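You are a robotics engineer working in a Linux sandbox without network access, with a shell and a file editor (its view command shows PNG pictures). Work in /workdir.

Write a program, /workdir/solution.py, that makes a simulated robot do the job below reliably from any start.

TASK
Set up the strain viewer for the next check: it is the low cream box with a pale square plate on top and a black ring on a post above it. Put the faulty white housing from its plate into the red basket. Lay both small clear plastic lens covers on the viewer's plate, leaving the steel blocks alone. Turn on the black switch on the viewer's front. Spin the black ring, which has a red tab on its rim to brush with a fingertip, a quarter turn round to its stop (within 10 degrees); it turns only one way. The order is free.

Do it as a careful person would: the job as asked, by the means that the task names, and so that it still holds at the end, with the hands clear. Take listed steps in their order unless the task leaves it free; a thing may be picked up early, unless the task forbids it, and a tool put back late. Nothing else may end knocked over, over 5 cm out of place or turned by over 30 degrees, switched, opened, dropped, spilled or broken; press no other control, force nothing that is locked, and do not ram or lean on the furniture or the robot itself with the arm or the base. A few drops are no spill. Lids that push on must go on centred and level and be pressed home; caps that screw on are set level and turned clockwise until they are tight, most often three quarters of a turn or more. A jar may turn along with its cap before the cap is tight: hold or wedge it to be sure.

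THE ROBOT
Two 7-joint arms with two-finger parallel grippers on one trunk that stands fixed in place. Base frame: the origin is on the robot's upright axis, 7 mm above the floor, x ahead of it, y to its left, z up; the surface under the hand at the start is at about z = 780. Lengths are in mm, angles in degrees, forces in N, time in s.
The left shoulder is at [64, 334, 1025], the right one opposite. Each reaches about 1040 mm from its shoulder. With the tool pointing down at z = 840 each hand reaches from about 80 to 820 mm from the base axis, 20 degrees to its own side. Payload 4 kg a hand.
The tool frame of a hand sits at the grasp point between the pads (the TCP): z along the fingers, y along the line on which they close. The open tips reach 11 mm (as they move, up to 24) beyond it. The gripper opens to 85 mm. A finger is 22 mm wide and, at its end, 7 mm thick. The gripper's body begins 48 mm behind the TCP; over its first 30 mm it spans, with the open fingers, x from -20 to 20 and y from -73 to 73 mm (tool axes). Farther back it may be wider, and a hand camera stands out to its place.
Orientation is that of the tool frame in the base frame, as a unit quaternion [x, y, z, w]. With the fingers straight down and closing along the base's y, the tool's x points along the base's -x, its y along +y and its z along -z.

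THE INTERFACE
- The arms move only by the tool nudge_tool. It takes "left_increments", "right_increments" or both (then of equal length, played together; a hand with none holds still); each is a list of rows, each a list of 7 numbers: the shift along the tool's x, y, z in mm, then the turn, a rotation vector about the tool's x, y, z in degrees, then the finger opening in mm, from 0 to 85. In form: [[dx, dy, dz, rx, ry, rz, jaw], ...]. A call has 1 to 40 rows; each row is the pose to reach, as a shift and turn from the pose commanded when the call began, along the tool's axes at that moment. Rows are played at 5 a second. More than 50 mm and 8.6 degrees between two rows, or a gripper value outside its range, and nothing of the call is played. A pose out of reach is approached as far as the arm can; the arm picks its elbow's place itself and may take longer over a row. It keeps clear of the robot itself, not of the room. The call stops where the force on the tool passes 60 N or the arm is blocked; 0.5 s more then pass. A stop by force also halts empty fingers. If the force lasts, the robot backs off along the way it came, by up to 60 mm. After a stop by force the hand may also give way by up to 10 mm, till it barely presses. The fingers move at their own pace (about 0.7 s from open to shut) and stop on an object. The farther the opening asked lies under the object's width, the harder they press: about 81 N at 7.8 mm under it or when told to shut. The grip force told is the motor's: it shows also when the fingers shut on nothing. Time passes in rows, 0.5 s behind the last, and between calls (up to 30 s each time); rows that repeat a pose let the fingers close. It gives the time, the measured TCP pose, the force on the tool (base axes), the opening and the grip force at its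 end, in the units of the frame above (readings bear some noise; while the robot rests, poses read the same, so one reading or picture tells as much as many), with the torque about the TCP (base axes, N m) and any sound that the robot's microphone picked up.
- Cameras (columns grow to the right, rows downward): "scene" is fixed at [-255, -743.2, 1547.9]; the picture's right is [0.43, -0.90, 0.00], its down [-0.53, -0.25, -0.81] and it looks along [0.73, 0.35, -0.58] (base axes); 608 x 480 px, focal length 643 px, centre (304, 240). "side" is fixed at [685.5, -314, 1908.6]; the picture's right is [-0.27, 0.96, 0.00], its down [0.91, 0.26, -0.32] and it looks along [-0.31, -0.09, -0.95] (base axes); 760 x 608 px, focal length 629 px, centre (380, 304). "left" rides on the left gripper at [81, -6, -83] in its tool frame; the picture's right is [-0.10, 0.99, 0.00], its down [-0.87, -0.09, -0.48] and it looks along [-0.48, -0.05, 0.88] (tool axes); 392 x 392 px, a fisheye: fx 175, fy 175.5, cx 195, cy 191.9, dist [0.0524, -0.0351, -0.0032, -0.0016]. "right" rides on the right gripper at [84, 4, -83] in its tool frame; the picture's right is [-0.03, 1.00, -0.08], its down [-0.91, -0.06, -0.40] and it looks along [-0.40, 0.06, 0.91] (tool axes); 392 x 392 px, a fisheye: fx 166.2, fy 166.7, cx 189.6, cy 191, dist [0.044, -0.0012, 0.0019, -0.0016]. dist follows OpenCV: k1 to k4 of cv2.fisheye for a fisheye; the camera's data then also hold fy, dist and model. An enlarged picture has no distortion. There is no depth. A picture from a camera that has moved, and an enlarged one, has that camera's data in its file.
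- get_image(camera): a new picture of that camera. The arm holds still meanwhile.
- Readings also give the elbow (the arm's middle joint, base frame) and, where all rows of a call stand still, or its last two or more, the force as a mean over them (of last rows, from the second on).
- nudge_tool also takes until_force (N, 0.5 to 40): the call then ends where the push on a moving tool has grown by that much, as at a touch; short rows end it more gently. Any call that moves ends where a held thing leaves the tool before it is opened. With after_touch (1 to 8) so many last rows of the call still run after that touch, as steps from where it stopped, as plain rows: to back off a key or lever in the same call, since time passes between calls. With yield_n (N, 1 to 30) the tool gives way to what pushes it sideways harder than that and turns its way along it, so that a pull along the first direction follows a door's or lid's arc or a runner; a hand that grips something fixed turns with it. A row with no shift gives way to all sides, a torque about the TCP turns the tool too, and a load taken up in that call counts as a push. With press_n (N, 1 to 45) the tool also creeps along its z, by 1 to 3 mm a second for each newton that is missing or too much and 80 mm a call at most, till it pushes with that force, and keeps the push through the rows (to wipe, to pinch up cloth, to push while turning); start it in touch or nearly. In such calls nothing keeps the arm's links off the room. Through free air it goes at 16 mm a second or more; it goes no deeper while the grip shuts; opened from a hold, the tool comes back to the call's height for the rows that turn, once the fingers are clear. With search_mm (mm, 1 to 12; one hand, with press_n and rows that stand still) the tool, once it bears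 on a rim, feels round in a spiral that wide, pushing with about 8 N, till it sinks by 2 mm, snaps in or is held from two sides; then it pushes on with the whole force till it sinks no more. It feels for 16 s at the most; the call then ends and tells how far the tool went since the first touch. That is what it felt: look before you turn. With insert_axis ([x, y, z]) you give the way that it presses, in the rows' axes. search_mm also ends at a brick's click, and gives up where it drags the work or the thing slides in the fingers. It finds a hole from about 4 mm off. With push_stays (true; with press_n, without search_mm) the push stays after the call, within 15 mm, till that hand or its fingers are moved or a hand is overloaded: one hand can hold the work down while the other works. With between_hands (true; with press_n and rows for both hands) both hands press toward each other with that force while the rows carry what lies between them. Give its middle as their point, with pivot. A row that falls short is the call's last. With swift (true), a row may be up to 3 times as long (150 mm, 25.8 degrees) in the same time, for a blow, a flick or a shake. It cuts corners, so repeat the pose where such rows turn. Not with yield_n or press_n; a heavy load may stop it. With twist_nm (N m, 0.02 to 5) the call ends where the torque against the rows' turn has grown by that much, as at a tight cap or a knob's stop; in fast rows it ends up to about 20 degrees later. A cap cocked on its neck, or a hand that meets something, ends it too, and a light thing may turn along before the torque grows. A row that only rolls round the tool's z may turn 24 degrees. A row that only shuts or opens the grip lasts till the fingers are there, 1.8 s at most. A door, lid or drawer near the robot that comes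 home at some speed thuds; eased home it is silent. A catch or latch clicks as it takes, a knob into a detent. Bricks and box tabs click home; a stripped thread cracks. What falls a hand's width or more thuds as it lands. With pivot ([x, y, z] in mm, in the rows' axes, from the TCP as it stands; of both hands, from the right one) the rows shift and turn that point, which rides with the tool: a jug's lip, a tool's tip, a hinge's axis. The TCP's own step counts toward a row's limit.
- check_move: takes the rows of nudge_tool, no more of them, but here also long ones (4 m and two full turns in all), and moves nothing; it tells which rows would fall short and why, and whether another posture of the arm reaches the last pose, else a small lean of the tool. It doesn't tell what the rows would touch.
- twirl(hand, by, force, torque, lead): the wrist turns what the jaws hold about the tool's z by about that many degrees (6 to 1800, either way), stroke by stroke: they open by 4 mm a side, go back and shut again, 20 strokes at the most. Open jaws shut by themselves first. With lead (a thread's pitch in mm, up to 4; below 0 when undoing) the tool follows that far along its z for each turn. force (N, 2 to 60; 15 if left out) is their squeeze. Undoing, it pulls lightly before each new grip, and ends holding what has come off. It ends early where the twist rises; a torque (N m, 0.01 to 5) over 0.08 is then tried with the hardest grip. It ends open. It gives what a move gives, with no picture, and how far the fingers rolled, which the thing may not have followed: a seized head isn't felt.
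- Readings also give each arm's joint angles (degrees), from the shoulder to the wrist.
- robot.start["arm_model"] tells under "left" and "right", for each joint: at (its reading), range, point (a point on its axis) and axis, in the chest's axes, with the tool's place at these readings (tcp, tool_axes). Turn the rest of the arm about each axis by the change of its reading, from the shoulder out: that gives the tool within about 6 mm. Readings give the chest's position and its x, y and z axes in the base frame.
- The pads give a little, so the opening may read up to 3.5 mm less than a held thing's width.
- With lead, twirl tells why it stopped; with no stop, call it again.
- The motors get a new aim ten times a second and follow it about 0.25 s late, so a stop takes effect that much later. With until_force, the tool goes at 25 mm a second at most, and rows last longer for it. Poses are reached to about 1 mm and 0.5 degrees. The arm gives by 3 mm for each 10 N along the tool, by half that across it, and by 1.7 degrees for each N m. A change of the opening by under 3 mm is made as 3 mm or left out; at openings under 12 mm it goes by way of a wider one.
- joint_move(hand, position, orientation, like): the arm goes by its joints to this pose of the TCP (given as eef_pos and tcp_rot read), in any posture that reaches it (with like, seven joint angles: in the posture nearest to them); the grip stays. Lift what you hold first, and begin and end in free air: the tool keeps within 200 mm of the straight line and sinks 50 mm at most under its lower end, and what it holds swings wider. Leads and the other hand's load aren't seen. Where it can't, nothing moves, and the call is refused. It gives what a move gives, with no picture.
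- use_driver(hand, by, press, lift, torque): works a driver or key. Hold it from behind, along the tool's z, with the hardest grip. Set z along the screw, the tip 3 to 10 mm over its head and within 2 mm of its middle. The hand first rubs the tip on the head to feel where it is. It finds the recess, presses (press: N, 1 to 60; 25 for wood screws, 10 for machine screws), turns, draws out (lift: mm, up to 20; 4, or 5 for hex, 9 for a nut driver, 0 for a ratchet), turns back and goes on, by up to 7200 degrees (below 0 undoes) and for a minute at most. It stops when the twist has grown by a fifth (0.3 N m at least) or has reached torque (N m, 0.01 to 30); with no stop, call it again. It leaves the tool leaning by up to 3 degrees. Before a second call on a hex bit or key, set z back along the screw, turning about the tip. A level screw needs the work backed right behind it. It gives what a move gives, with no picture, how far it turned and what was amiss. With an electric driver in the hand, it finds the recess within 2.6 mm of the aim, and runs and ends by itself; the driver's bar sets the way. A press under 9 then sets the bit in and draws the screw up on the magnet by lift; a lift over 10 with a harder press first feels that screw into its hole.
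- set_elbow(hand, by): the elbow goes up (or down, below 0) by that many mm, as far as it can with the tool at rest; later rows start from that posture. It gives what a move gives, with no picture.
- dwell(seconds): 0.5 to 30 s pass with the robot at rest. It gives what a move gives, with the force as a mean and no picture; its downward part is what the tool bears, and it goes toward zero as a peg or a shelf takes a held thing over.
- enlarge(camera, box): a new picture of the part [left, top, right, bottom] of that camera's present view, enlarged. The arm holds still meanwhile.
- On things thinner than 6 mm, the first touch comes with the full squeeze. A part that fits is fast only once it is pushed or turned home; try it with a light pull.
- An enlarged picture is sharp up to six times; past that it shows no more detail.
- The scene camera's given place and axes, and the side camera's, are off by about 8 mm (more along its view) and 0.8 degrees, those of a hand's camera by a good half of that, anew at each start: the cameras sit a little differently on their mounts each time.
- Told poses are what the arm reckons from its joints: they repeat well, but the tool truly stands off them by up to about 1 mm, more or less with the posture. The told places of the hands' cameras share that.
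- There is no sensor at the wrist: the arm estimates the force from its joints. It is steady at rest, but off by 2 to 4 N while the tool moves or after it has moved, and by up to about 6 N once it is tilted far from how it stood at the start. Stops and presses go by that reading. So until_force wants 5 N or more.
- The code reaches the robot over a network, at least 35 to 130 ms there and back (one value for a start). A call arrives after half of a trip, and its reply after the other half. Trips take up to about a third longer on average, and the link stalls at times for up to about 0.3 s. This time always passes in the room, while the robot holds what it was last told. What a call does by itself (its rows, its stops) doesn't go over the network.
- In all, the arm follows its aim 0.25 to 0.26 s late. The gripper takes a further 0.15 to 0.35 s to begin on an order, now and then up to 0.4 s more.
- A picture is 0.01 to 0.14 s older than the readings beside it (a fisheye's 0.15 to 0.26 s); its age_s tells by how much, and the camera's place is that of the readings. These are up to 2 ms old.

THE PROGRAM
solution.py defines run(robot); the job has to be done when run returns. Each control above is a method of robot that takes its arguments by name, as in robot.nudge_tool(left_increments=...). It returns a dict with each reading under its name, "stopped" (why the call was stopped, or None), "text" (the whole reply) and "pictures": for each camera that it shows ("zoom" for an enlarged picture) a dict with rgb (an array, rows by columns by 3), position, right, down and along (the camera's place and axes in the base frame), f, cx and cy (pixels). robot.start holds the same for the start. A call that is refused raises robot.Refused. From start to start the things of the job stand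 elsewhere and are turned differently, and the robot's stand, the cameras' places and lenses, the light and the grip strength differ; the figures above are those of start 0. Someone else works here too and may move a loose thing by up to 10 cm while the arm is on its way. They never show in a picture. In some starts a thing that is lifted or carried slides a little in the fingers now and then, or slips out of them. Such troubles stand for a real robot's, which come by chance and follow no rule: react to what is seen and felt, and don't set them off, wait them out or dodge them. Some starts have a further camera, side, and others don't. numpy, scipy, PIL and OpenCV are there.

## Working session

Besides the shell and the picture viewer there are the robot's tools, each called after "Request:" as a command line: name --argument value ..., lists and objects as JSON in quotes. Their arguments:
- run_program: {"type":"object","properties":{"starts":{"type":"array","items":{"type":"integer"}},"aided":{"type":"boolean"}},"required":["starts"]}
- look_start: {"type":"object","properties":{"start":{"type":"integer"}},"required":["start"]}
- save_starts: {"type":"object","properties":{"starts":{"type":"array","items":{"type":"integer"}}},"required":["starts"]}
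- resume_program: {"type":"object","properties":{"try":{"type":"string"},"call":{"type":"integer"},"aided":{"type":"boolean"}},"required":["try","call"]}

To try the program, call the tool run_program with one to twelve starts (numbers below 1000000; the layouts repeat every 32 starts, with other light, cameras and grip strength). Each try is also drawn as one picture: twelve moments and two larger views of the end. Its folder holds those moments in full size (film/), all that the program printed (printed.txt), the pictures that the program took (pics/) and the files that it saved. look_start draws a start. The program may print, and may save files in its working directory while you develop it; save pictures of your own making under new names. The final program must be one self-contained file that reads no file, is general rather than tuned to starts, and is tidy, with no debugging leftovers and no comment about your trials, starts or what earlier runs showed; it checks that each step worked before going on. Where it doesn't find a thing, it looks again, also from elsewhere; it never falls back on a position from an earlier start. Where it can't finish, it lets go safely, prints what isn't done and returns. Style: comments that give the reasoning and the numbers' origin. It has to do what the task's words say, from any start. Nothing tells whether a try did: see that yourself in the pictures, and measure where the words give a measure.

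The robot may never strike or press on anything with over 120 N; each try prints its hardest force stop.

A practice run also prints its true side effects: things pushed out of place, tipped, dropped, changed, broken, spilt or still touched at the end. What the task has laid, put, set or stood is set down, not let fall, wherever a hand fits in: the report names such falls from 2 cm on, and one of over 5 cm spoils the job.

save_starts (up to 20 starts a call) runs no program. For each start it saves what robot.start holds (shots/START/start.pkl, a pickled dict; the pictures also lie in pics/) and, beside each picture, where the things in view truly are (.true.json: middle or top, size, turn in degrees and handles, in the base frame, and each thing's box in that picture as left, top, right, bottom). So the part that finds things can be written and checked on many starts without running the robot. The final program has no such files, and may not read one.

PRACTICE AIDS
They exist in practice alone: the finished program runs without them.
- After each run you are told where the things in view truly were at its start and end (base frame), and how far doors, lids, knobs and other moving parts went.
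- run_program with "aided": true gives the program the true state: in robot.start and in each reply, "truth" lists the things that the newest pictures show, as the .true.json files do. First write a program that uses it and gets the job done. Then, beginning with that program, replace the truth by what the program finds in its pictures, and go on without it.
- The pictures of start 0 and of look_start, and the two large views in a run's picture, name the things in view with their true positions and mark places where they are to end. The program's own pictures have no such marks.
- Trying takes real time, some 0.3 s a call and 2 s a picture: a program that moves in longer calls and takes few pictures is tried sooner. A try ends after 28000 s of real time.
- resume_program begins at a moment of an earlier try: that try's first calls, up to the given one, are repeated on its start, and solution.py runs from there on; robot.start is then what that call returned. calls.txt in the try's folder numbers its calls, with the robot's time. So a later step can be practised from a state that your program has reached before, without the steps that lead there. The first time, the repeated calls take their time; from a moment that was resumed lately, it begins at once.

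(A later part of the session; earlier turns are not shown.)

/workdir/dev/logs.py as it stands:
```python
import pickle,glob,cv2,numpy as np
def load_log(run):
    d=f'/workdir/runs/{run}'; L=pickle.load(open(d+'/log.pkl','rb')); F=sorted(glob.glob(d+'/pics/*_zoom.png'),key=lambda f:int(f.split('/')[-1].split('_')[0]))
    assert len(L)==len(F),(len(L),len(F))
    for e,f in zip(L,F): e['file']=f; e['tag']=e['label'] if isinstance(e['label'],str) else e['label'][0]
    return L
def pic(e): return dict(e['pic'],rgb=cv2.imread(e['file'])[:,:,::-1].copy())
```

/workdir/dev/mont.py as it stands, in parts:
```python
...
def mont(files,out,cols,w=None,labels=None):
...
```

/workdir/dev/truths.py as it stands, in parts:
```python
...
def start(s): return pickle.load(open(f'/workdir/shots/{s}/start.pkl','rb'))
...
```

View /workdir/runs/013_start25/film.png

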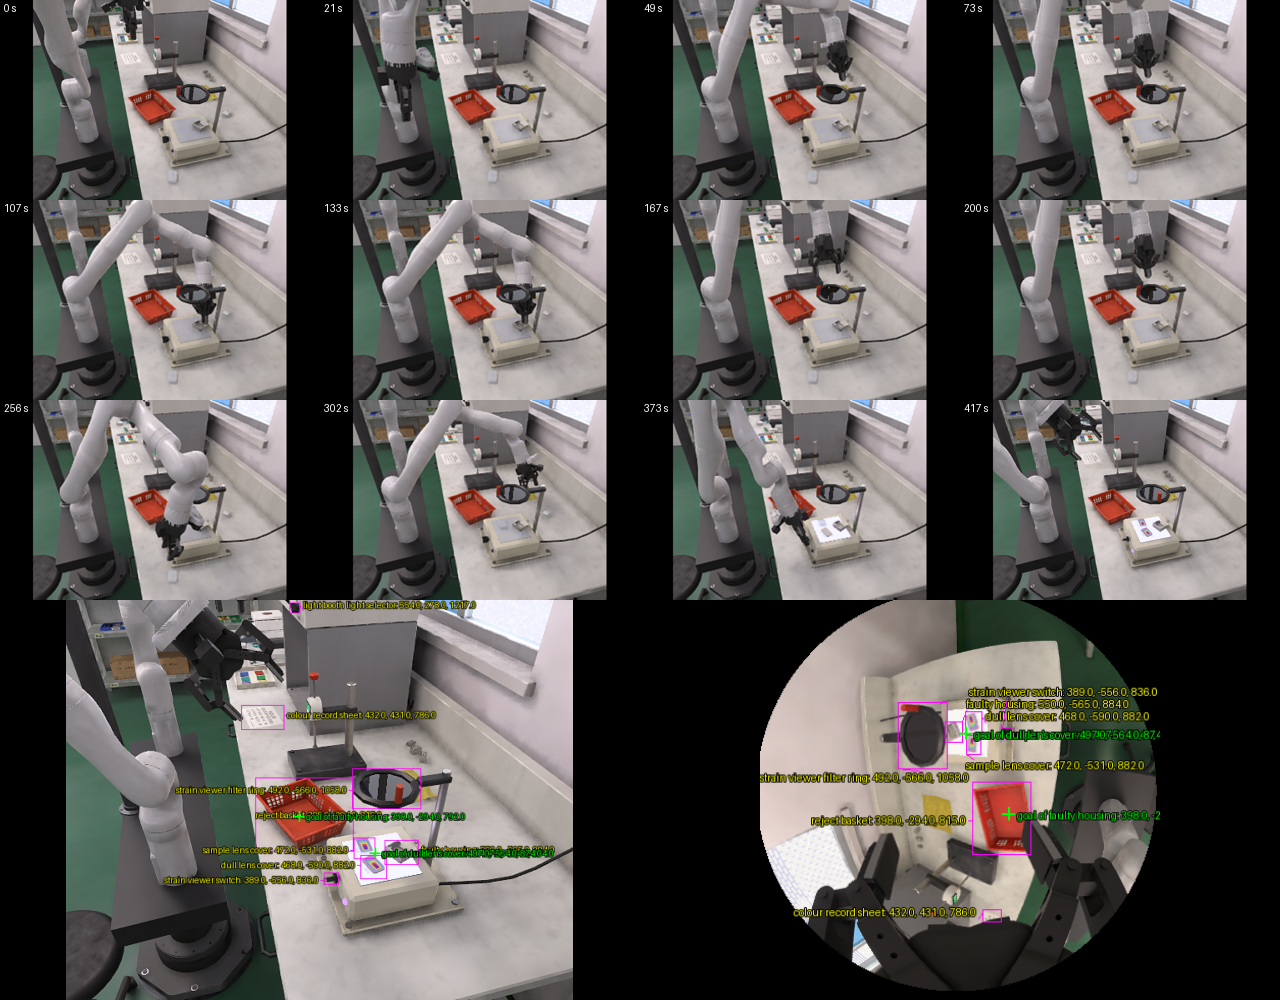

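```bash
cd /workdir/dev; cat ef.py fitv.py; python3 - <<'E'
from logs import *; from mont import mont
import collections
R=['013_start%d'%i for i in (7,25,27,22,33,37,8,9,15,21,29,32)]
L=load_log(R[0]); print(collections.Counter((e['tag'],e['cam']) for e in L)); print([(e['tag'],e['cam'],pic(e)['rgb'].shape[:2],round(e['pic']['f'])) for e in L[::9]])
ims=[];lab=[]
for r in R:
    L=load_log(r)
    for nm in ('sample lens cover','dull lens cover','faulty housing'):
        e=[e for e in L if e['label'][:2]==('near',nm) and e['cam']!='scene'][0]; ims.append(cv2.resize(cv2.imread(e['file']),(250,250),interpolation=cv2.INTER_AREA)); lab.append(r[9:])
mont(ims,'m1.png',6,None,lab)
E
```

```text
import numpy as np, cv2, json
from scipy.spatial import ConvexHull
from scipy.spatial.transform import Rotation as Rot
from scipy.optimize import least_squares
class Solid:
    def __init__(self, pts, tone='light', smooth=False, name=''):
        self.pts=pts=np.asarray(pts,float); self.tone=tone; self.name=name
        h=ConvexHull(pts); eq=h.equations
        self.planes=np.unique(eq.round(5),axis=0)
        E=[];N=[]
        for i,(tri,nb) in enumerate(zip(h.simplices,h.neighbors)):
            for k,j in enumerate(nb):
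                if j>i and eq[i,:3]@eq[j,:3]<0.9995:
                    E.append(np.delete(tri,k)); N.append([eq[i],eq[j]])
        self.E=np.array(E); self.N=np.array(N)
        self.sharp=(self.N[:,0,:3]*self.N[:,1,:3]).sum(1)<(0.1 if smooth else 0.8)
def ngon(r,n,a0=0): a=np.radians(a0)+np.arange(n)*2*np.pi/n; return r*np.c_[np.cos(a),np.sin(a)]
def prism(xy,*zs): return np.vstack([np.c_[xy,np.full(len(xy),z)] for z in zs])
def cbox(lo,hi,c=0):
    lo=np.array(lo,float);hi=np.array(hi,float); m=(lo+hi)/2; h=(hi-lo)/2
    sg=np.array([[a,b,d] for a in(-1,1) for b in(-1,1) for d in(-1,1)])
    if c==0: return m+sg*h
    return np.vstack([m+sg*(h-c+c*np.eye(3)[k]) for k in range(3)])
def hidden(P,C,solids,shrink=0.3):
    out=np.zeros(len(P),bool); D=C-P
    for s in solids:
        a=P@s.planes[:,:3].T+s.planes[:,3]+shrink; b=D@s.planes[:,:3].T
        t=-a/np.where(np.abs(b)<1e-9,1e-9,b)
        out|=np.maximum(np.where(b<0,t,-9).max(1),0)<np.minimum(np.where(b>=0,t,9).min(1),1)
    return out
def samples(solids,C,step,occl=()):
    out=[]
    for k,s in enumerate(solids):
        fr=(s.N[...,:3]@C+s.N[...,3])>0; sil=fr[:,0]!=fr[:,1]
        use=sil|(fr.all(1)&s.sharp&(s.tone=='light'))
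        for (i,j),sl in zip(s.E[use],sil[use]):
            L=np.linalg.norm(s.pts[i]-s.pts[j]); n=int(L/step+.7)
            for t in (np.arange(n)+.5)/max(n,1): out.append((k,i,j,t,sl))
    off=np.cumsum([0]+[len(s.pts) for s in solids]); o=np.array(out); k=o[:,0].astype(int)
    I=off[k]+o[:,1].astype(int); J=off[k]+o[:,2].astype(int); t=o[:,3]
    V=np.vstack([s.pts for s in solids]); P=V[I]+(V[J]-V[I])*t[:,None]
    ok=~hidden(P,C,list(solids)+list(occl))
    return I[ok],J[ok],t[ok],k[ok]
def search(img,u,n,rng,thr=4):
    ts=np.arange(-rng-1,rng+1.01,.5)
    m=(u[:,None]+n[:,None]*ts[None,:,None]-.5).astype(np.float32)
    pr=cv2.remap(img,m[...,0],m[...,1],cv2.INTER_LINEAR,borderMode=cv2.BORDER_REPLICATE)
    g=np.linalg.norm(pr[:,2:]-pr[:,:-2],axis=2); ts=ts[1:-1]
    pk=(g[:,1:-1]>=g[:,2:])&(g[:,1:-1]>g[:,:-2])
    sc=np.where(pk,np.sqrt(g[:,1:-1])*np.exp(-.5*(ts[1:-1]/rng)**2),0); b=sc.argmax(1)+1; r=np.arange(len(u))
    a,c,d=g[r,b-1],g[r,b],g[r,b+1]; off=ts[b]+.25*(a-d)/np.minimum(a-2*c+d,-1e-6)
    H,W=img.shape[:2]
    ok=(sc.max(1)>0)&(c>thr)&(u[:,0]>3)&(u[:,1]>3)&(u[:,0]<W-3)&(u[:,1]<H-3)
    return u+n*off[:,None],ok
def camproj(v,x,P):
    # x: 6-dof correction of the object's pose in this view
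    o,R,s=v['fr']; Q=o+s*(Rot.from_rotvec(x[:3]).apply(P)+x[3:])@R.T
    d=Q-v['position']; z=d@v['along']
    return np.stack([v['cx']+v['f']*(d@v['right'])/z,v['cy']+v['f']*(d@v['down'])/z],-1)
def campos(v,x):
    o,R,s=v['fr']; return Rot.from_rotvec(-x[:3]).apply((v['position']-o)@R/s-x[3:])
def match(v,solids,step,rng_mm,tones=None,thr=3):
    C=campos(v,v['x']); I,J,t,k=samples(solids,C,step)
    if tones: m=np.array([solids[i].tone in tones for i in k]); I,J,t,k=I[m],J[m],t[m],k[m]
    V=np.vstack([s.pts for s in solids]); P=V[I]+(V[J]-V[I])*t[:,None]
    u=camproj(v,v['x'],P); d=camproj(v,v['x'],V[J])-camproj(v,v['x'],V[I]); n=d[:,::-1]*[1,-1]; n/=np.linalg.norm(n,axis=1)[:,None]+1e-9
    px=v['f']/np.linalg.norm(C-V.mean(0))
    if 'img' not in v: v['img']=cv2.GaussianBlur(v['rgb'].astype(np.float32),(0,0),.8)
    w,ok=search(v['img'],u,n,max(2,round(rng_mm*px)),thr)
    return I[ok],J[ok],t[ok,None],w[ok],n[ok]/px
def resid(v,x,V,m):
    I,J,t,w,n=m; return ((camproj(v,x,V[I]+(V[J]-V[I])*t)-w)*n).sum(1)
def draw(v,solids,up=2):
    im=cv2.resize(v['rgb'][:,:,::-1],None,fx=up,fy=up,interpolation=cv2.INTER_CUBIC)
    V=np.vstack([s.pts for s in solids]);C=campos(v,v['x'])
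    I,J,t,k=samples(solids,C,4*np.linalg.norm(C-V.mean(0))/v['f'])
    for u in camproj(v,v['x'],V[I]+(V[J]-V[I])*t[:,None]): cv2.circle(im,(int(u[0]*up),int(u[1]*up)),1,(0,255,0),-1)
    return im
from ef import *; from vis0 import load,frame; from truths import *; from mont import *
P0=dict(pl=70,bx=100,bz=90,bc=8,bb=12,x0=-120,x1=160,by=120,bh=12,ro=66.9,ri=60,rh=4,tr=7,t1=325,ax0=65,ax1=135,aw=12,az0=275,az1=290,px=125,pr=10,pz=300,kr=11,kx=-108,ka=15,kb=5,kx1=-128,bo=104,bo2=144,br=7.4,bt=18,rz=283,bch=2.5)
def pts(p):
    g=type('P',(),p); o=[]
    o.append((cbox([-g.pl,-g.pl,g.bz],[g.pl,g.pl,92]),'light',False))
    o.append((cbox([-g.bx,-g.bx,g.bb],[g.bx,g.bx,g.bz],g.bc),'light',False))
    o.append((cbox([g.x0,-g.by,0],[g.x1,g.by,g.bh],g.bch),'light',False))
    o.append((np.vstack([prism(ngon(g.ro,12),-g.rh,g.rh),prism(ngon(g.ri,12),-8,8)])+[-5,0,g.rz],'dark',False))
    o.append((prism(ngon(g.tr,16),291,g.t1)+[-65,0,0],'red',True))
    o.append((cbox([g.ax0,-g.aw,g.az0],[g.ax1,g.aw,g.az1],3),'dark',False))
    o.append((prism(ngon(g.pr,16),10,g.pz)+[g.px,0,0],'steel',True))
    o.append((prism(ngon(g.kr,16),-100,g.kx)[:,[2,0,1]]+[0,0,52],'dark',True))
    o.append((Rot.from_euler('x',-45,degrees=True).apply(cbox([g.kx1,-g.kb,-g.ka],[g.kx,g.kb,g.ka],2))+[0,0,52],'dark',False))
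    for x in (-g.bo,g.bo2):
        for y in (-g.bo,g.bo): o.append((prism(ngon(g.br,12),g.bh,g.bt)+[x,y,0],'steel',True))
    return o
mk=lambda p:[Solid(*a) for a in pts(p)]
if __name__=='__main__':
  views=[]
  for s,f in [(0,'003_start0/pics/008')]+[(s,f'004_start{s}/pics/0{k}') for s in(1,15,19) for k in(10,14)]:
    v=load('../runs/'+f+'_zoom'); v['fr']=frame(truth(s)); v['x']=np.zeros(6); views.append(v)
  S=mk(P0); V=np.vstack([s.pts for s in S]); W=np.r_[[1/.015]*3,[1/15]*3]
  for v in views:
    for r,tn in [(25,('dark','red'))]*3+[(12,('dark','red'))]*2+[(6,None),(4,None),(3,None)]:
        m=match(v,S,4,r,tn); v['x']=least_squares(lambda x:np.r_[resid(v,x,V,m),x*W*r/3],v['x'],loss='soft_l1',f_scale=r/5,x_scale=1/W).x
  for k in (1,2,4):
    v=load(f'../runs/003_start0/pics/00{k}_zoom'); v['fr']=frame(truth(0)); v['x']=np.array([0,0,0,-1.5,-6,0.]) if k==1 else views[7]['x'].copy()
    for r in (5,3,2):
        m=match(v,S,3,r); x0=v['x'].copy(); v['x']=least_squares(lambda x:np.r_[resid(v,x,V,m),(x-x0)*W*5],v['x'],loss='soft_l1',f_scale=r/5,x_scale=1/W).x
    views.append(v)
  keys=list(P0); p=np.array([P0[k] for k in keys],float); p0=p.copy(); G=[0,1,2,3,4,5,6,7,7,7]
  for r in (4,3,2,1.5,1.2):
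    S=mk(dict(zip(keys,p))); M=[match(v,S,3 if i!=8 else 1,r) for i,v in enumerate(views)]
    def f(z):
        V=np.vstack([a[0] for a in pts(dict(zip(keys,z[:len(p)])))]); X=z[len(p):].reshape(-1,6)
        return np.concatenate([resid(v,X[g],V,m) for v,g,m in zip(views,G,M)]+[(X*W).ravel()*.5,(z[:len(p)]-p0)*.05])
    z=least_squares(f,np.r_[p,np.concatenate([v['x'] for v in views[:8]])],loss='cauchy',f_scale=r/4,max_nfev=12,x_scale='jac'); p=z.x[:len(p)]
    for v,g in zip(views,G): v['x']=z.x[len(p):].reshape(-1,6)[g]
    print(np.median(abs(z.fun)))
  print(dict(zip(keys,p.round(1).tolist())))
  S=mk(dict(zip(keys,p))); mont([draw(v,S) for v in [views[i] for i in (1,3,5,7,8,9)]],'m1.png',3,w=680)
  import pickle; pickle.dump(views,open('views0.pkl','wb'))
Counter({('tile', 'right'): 44, ('tile', 'scene'): 16, ('wide', 'side'): 13, ('far', 'right'): 12, ('far', 'scene'): 12, ('near', 'right'): 7, ('near', 'scene'): 7, ('nearwide', 'right'): 7, ('nearwide', 'scene'): 7, ('confirm', 'right'): 6, ('confirm', 'scene'): 6, ('viewer', 'right'): 3, ('viewer', 'scene'): 3, ('lifted', 'right'): 3, ('carried', 'right'): 3, ('ring', 'scene'): 3, ('ring', 'side'): 3, ('switch', 'right'): 2, ('switch', 'scene'): 2, ('switch', 'side'): 2, ('ring', 'right'): 2})
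[('viewer', 'right', (392, 392), 331), ('tile', 'right', (392, 392), 706), ('tile', 'scene', (480, 608), 2851), ('tile', 'scene', (480, 608), 2877), ('far', 'scene', (480, 608), 4050), ('tile', 'right', (392, 392), 383), ('tile', 'right', (392, 392), 481), ('far', 'scene', (480, 608), 4608), ('tile', 'right', (392, 392), 646), ('tile', 'right', (392, 392), 1043), ('wide', 'side', (608, 760), 1596), ('confirm', 'right', (392, 392), 627), ('near', 'scene', (480, 608), 4608), ('confirm', 'right', (392, 392), 550), ('wide', 'side', (608, 760), 1657), ('near', 'right', (392, 392), 673), ('wide', 'side', (608, 760), 1448), ('switch', 'scene', (480, 608), 4654), ('ring', 'side', (608, 760), 2635)]
```

View /workdir/dev/m1.png

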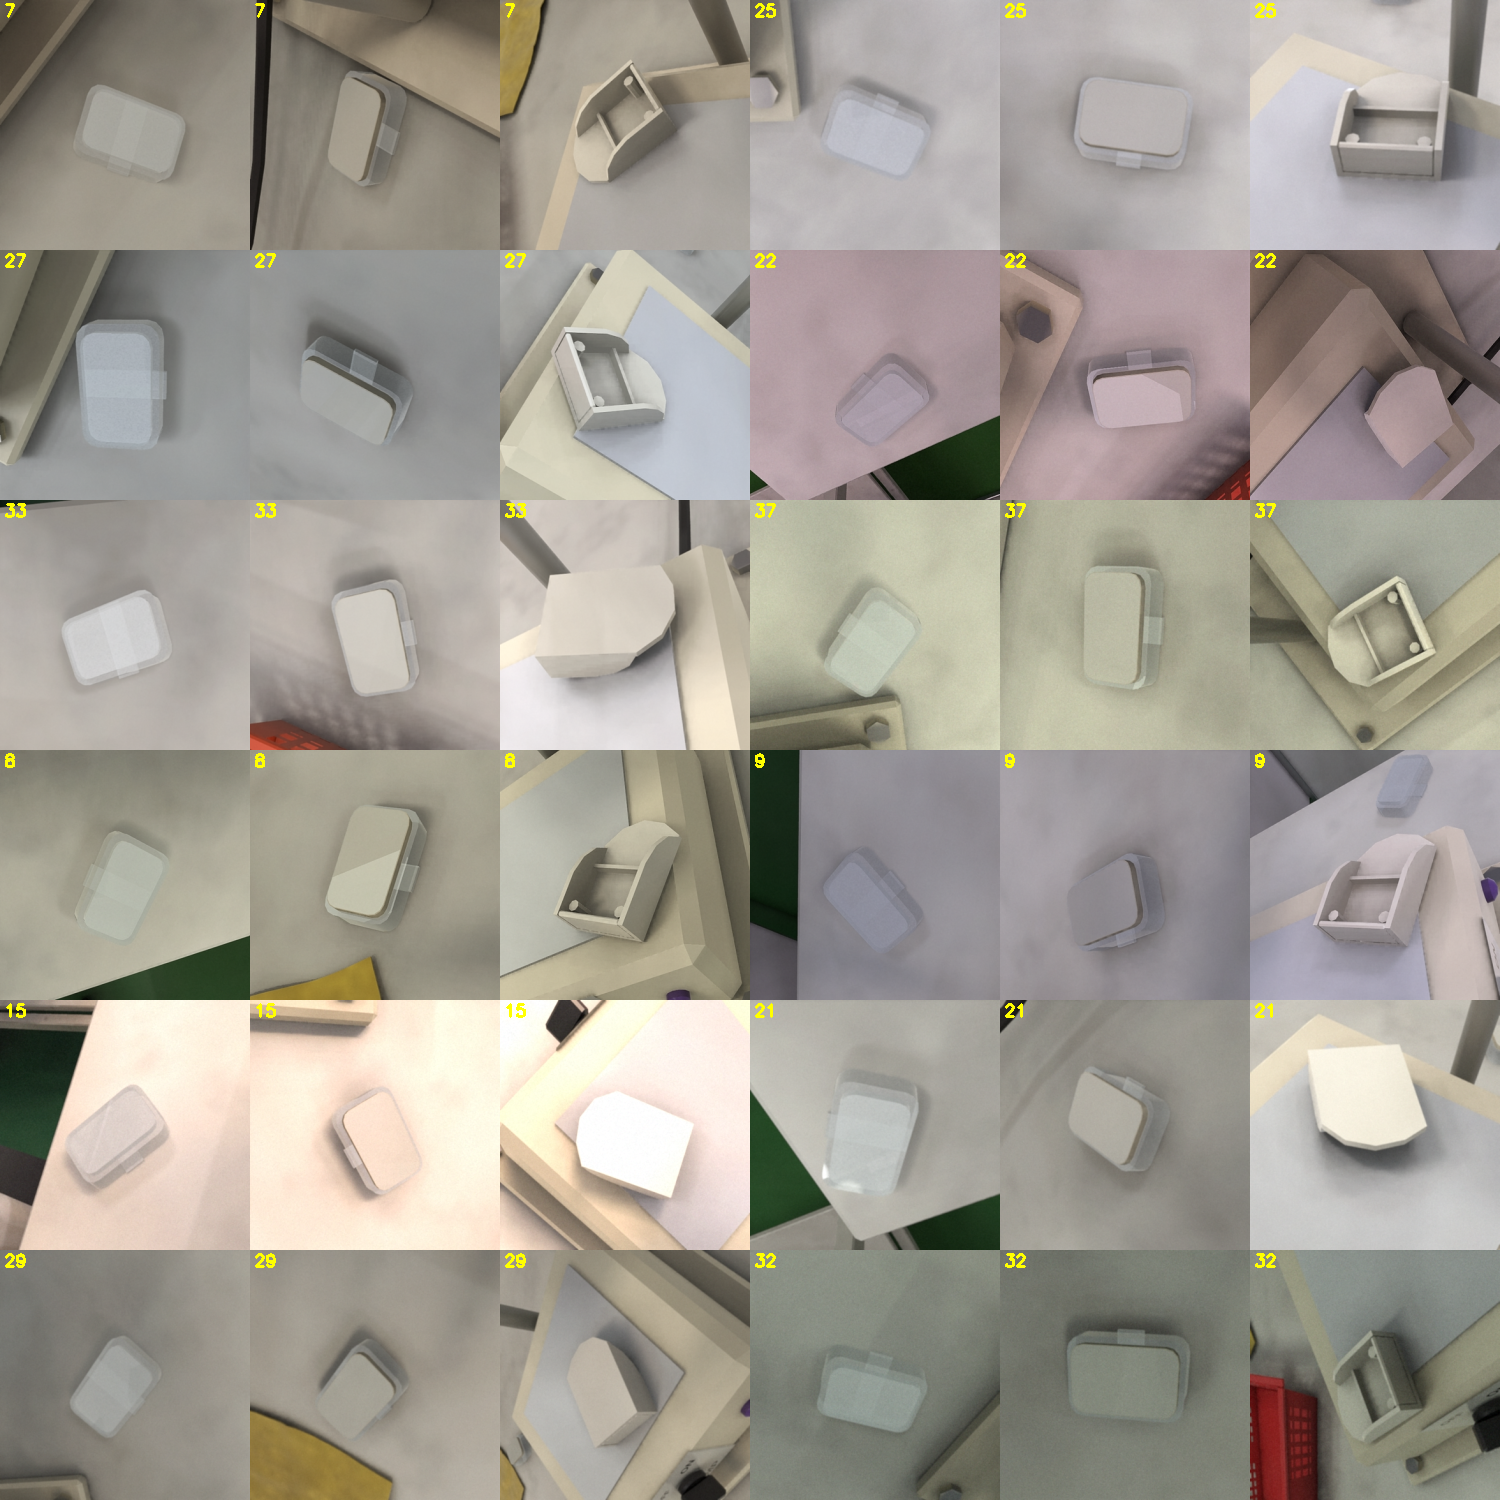

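```bash
cd /workdir/dev; python3 - <<'E'
from logs import *; from mont import mont
R=['013_start%d'%i for i in (7,27,22,33,15,9,29,32)]
ims=[];lab=[]
for r in R:
    L=load_log(r)
    E=[e for e in L if e['tag']=='viewer'][:3]+[[e for e in L if e['label'][:2]==('confirm',nm) and e['cam']!='scene'][0] for nm in ('sample lens cover','dull lens cover','faulty housing')]+[[e for e in L if e['tag']=='switch'][0]]
    for e in E: ims.append(cv2.resize(cv2.imread(e['file']),(210,200),interpolation=cv2.INTER_AREA)); lab.append(r[9:]+e['cam'][0])
mont(ims,'m1.png',7,None,lab)
E
```

```text
(no output)
```

View /workdir/dev/m1.png

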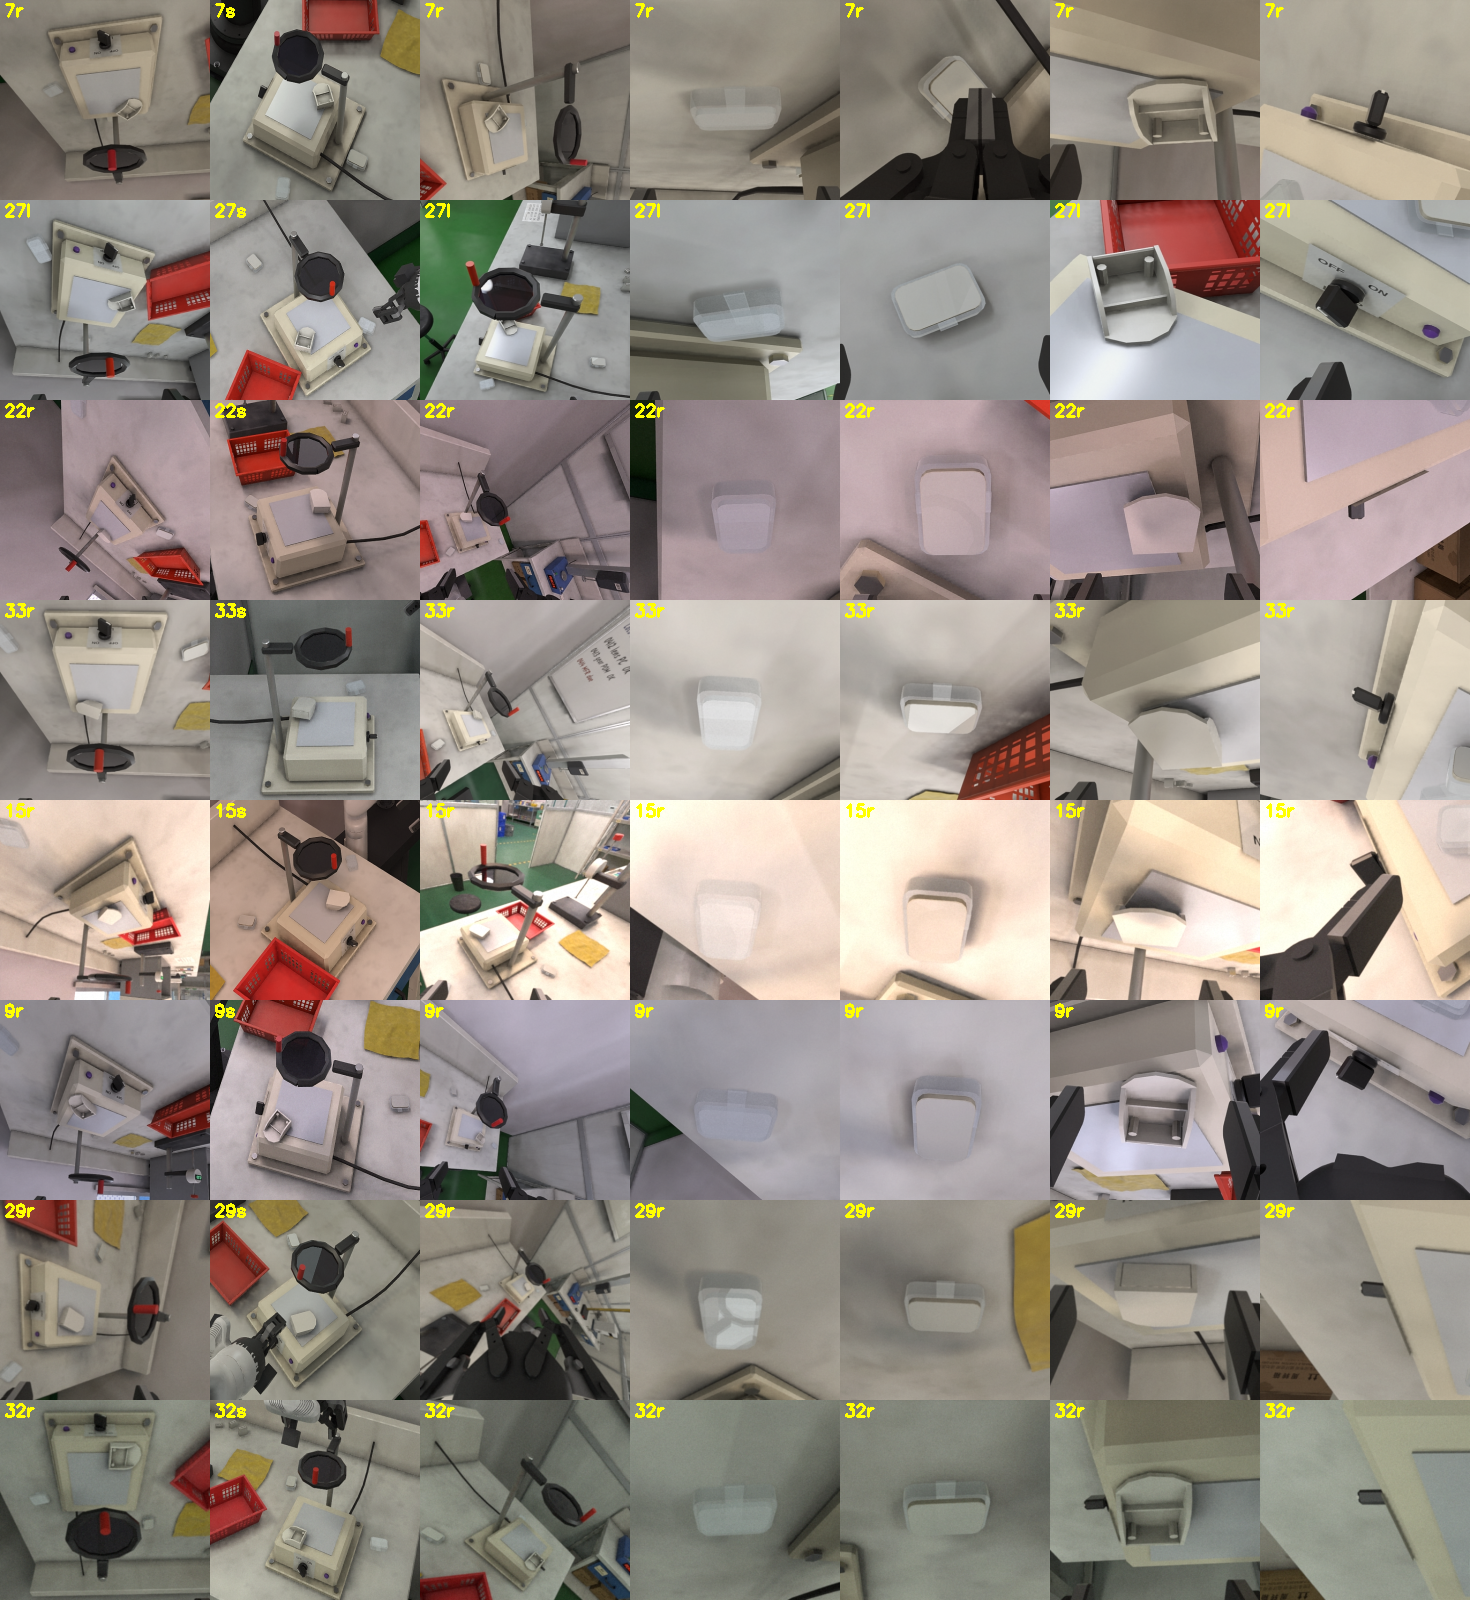

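```bash
cd /workdir/dev; python3 - <<'E'
from logs import *; from mont import mont
ims=[];lab=[]
for r in ['013_start%d'%i for i in (7,27,22,33)]:
    L=load_log(r)
    E=[e for e in L if e['label'][:2]==('far','reject basket')][:2]+[e for e in L if e['label'][:2]==('confirm','reject basket')][2:4]
    for e in E: ims.append(cv2.resize(cv2.imread(e['file']),(390,360),interpolation=cv2.INTER_AREA)); lab.append(r[9:]+e['cam'][0]+e['tag'])
L=load_log('013_start33')
E=[e for e in L if e['label'][1]=='dull lens cover' and e['tag'] in('near','confirm') and e['T']['dull lens cover']['tilt']>60][:4]
for e in E: ims.append(cv2.resize(cv2.imread(e['file']),(390,360),interpolation=cv2.INTER_AREA)); lab.append(e['cam'][0]+e['tag'])
mont(ims[:8]+ims[10:12]+ims[14:],'m1.png',4,None,lab[:8]+lab[10:12]+lab[14:])
print(E[0]['T']['dull lens cover'],L[0]['T']['dull lens cover'],L[0]['T']['faulty housing'],L[0]['T']['reject basket'],L[0]['T']['strain viewer stage'],sep='\n')
E
```

```text
{'name': 'dull lens cover', 'centre': [525.0, -330.0, 902.0], 'size': [56.0, 37.0, 17.0], 'yaw': -70.0, 'tilt': 90, 'foot_top_z': [884.0, 921.0]}
{'name': 'dull lens cover', 'centre': [533.0, -329.0, 893.0], 'size': [56.0, 37.0, 17.0], 'yaw': -60.0, 'tilt': 0, 'foot_top_z': [884.0, 901.0]}
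{'name': 'faulty housing', 'centre': [661.0, -592.0, 991.0], 'size': [72.0, 52.0, 22.0], 'yaw': -99.0, 'tilt': 165, 'foot_top_z': [971.0, 1011.0]}
{'name': 'reject basket', 'centre': [485.0, -177.0, 917.0], 'size': [254.0, 190.0, 66.0], 'yaw': 176.0, 'tilt': 0, 'foot_top_z': [884.0, 950.0]}
{'name': 'strain viewer stage', 'top': [595.0, -549.0, 983.0], 'size': [129.0, 129.0], 'yaw': -88.0}
```

View /workdir/dev/m1.png

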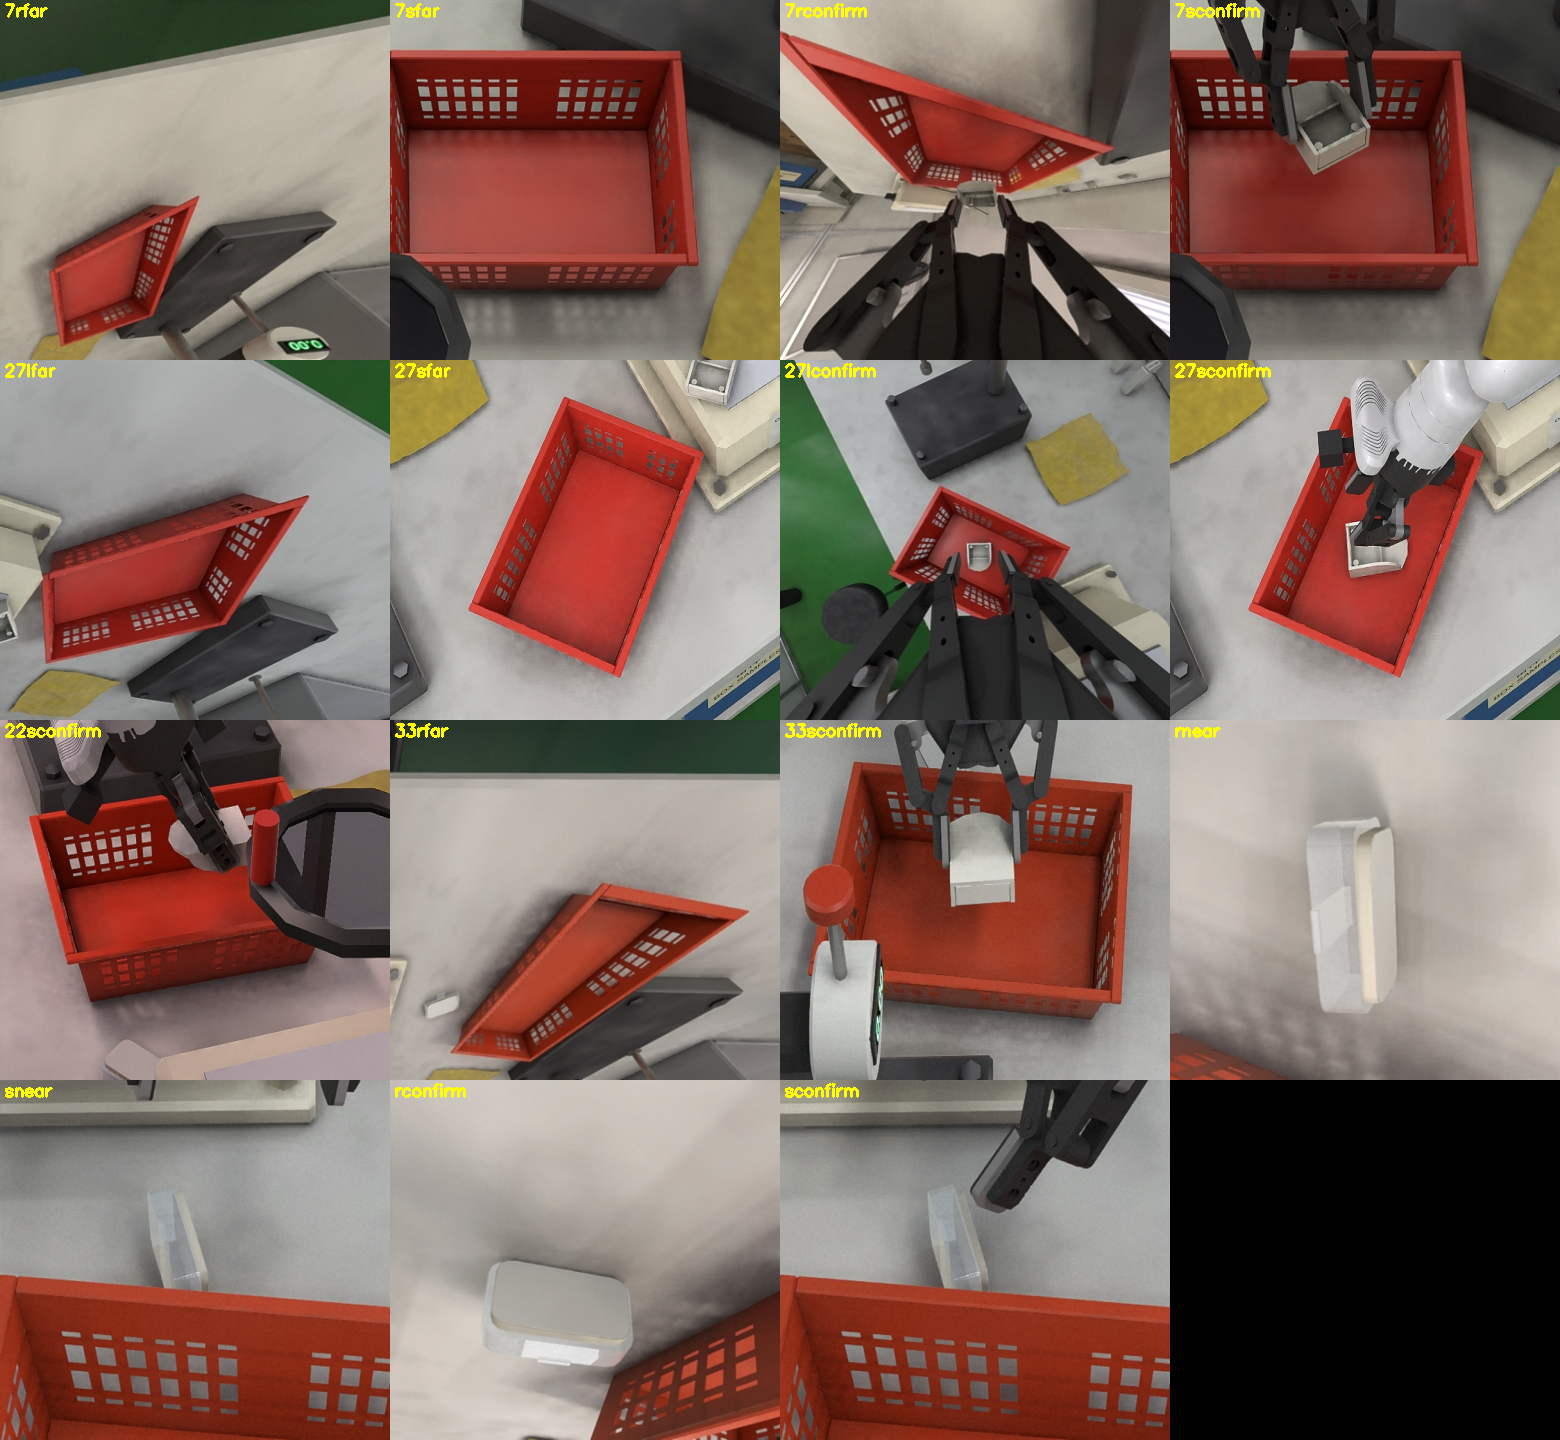

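```bash
cd /workdir/dev; python3 - <<'E'
from logs import *; from truths import start
P=start(7)['pictures']['right']; L=load_log('013_start7')
K=np.array([[P['f'],0,P['cx']],[0,P['fy'],P['cy']],[0,0,1.]])
for e in [e for e in L if e['cam']=='right'][::6]:
    l,t,r,b=e['box']; p=e['pic']
    u=cv2.fisheye.undistortPoints(np.array([[[l,t],[r,t],[l,b],[r,b],[(l+r)/2,(t+b)/2]]],float),K,np.array(P['dist']))[0]
    print(e['box'],np.round([-p['cx']/p['f'],-p['cy']/p['f'],(392-p['cx'])/p['f'],(392-p['cy'])/p['f']],2),np.round(np.r_[u.min(0),u.max(0)],2),np.round(u[4],2))
E
```

```text
[133, 58, 251, 236] [-0.63 -0.97  0.55  0.21] [-0.45 -0.97  0.37  0.21] [-0.03 -0.28]
[218, 67, 318, 137] [ 0.12 -1.12  0.98 -0.26] [ 0.12 -1.05  0.98 -0.34] [ 0.44 -0.59]
[123, 144, 194, 200] [-0.43 -0.35 -0.02  0.06] [-0.43 -0.31 -0.02  0.01] [-0.21 -0.14]
[113, 93, 169, 149] [-0.55 -0.67 -0.14 -0.27] [-0.54 -0.67 -0.15 -0.27] [-0.33 -0.44]
[13, 180, 108, 306] [-2.14 -0.15  0.15  2.15] [-2.52 -0.15 -0.51  1.48] [-0.91  0.3 ]
[111, 33, 194, 121] [-0.87 -1.41  0.11 -0.43] [-0.74 -1.41 -0.02 -0.43] [-0.28 -0.76]
[170, 96, 226, 152] [-0.17 -0.6   0.18 -0.25] [-0.16 -0.6   0.17 -0.25] [ 0.01 -0.41]
[208, 216, 271, 307] [-0.03  0.1   0.56  0.7 ] [0.06 0.1  0.47 0.7 ] [0.24 0.36]
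[186, 72, 242, 166] [-0.21 -0.81  0.43 -0.17] [-0.07 -0.81  0.29 -0.17] [ 0.1  -0.44]
[154, 144, 210, 212] [-0.27 -0.3   0.1   0.08] [-0.24 -0.3   0.07  0.08] [-0.08 -0.11]
[151, 88, 249, 189] [-0.3  -0.68  0.33 -0.05] [-0.28 -0.68  0.32 -0.05] [ 0.02 -0.33]
[142, 85, 249, 191] [-0.34 -0.7   0.32 -0.04] [-0.34 -0.7   0.32 -0.04] [-0.01 -0.33]
[96, 171, 314, 275] [-0.64 -0.53  0.77  0.87] [-0.64 -0.16  0.77  0.51] [0.04 0.13]
[153, 99, 250, 183] [-0.26 -0.63  0.32 -0.04] [-0.26 -0.59  0.32 -0.08] [ 0.02 -0.31]
[126, 13, 339, 243] [-0.7  -2.14  2.15  0.7 ] [-1.0e+06 -1.0e+06  9.7e-01  3.1e-01] [ 0.2  -0.39]
```

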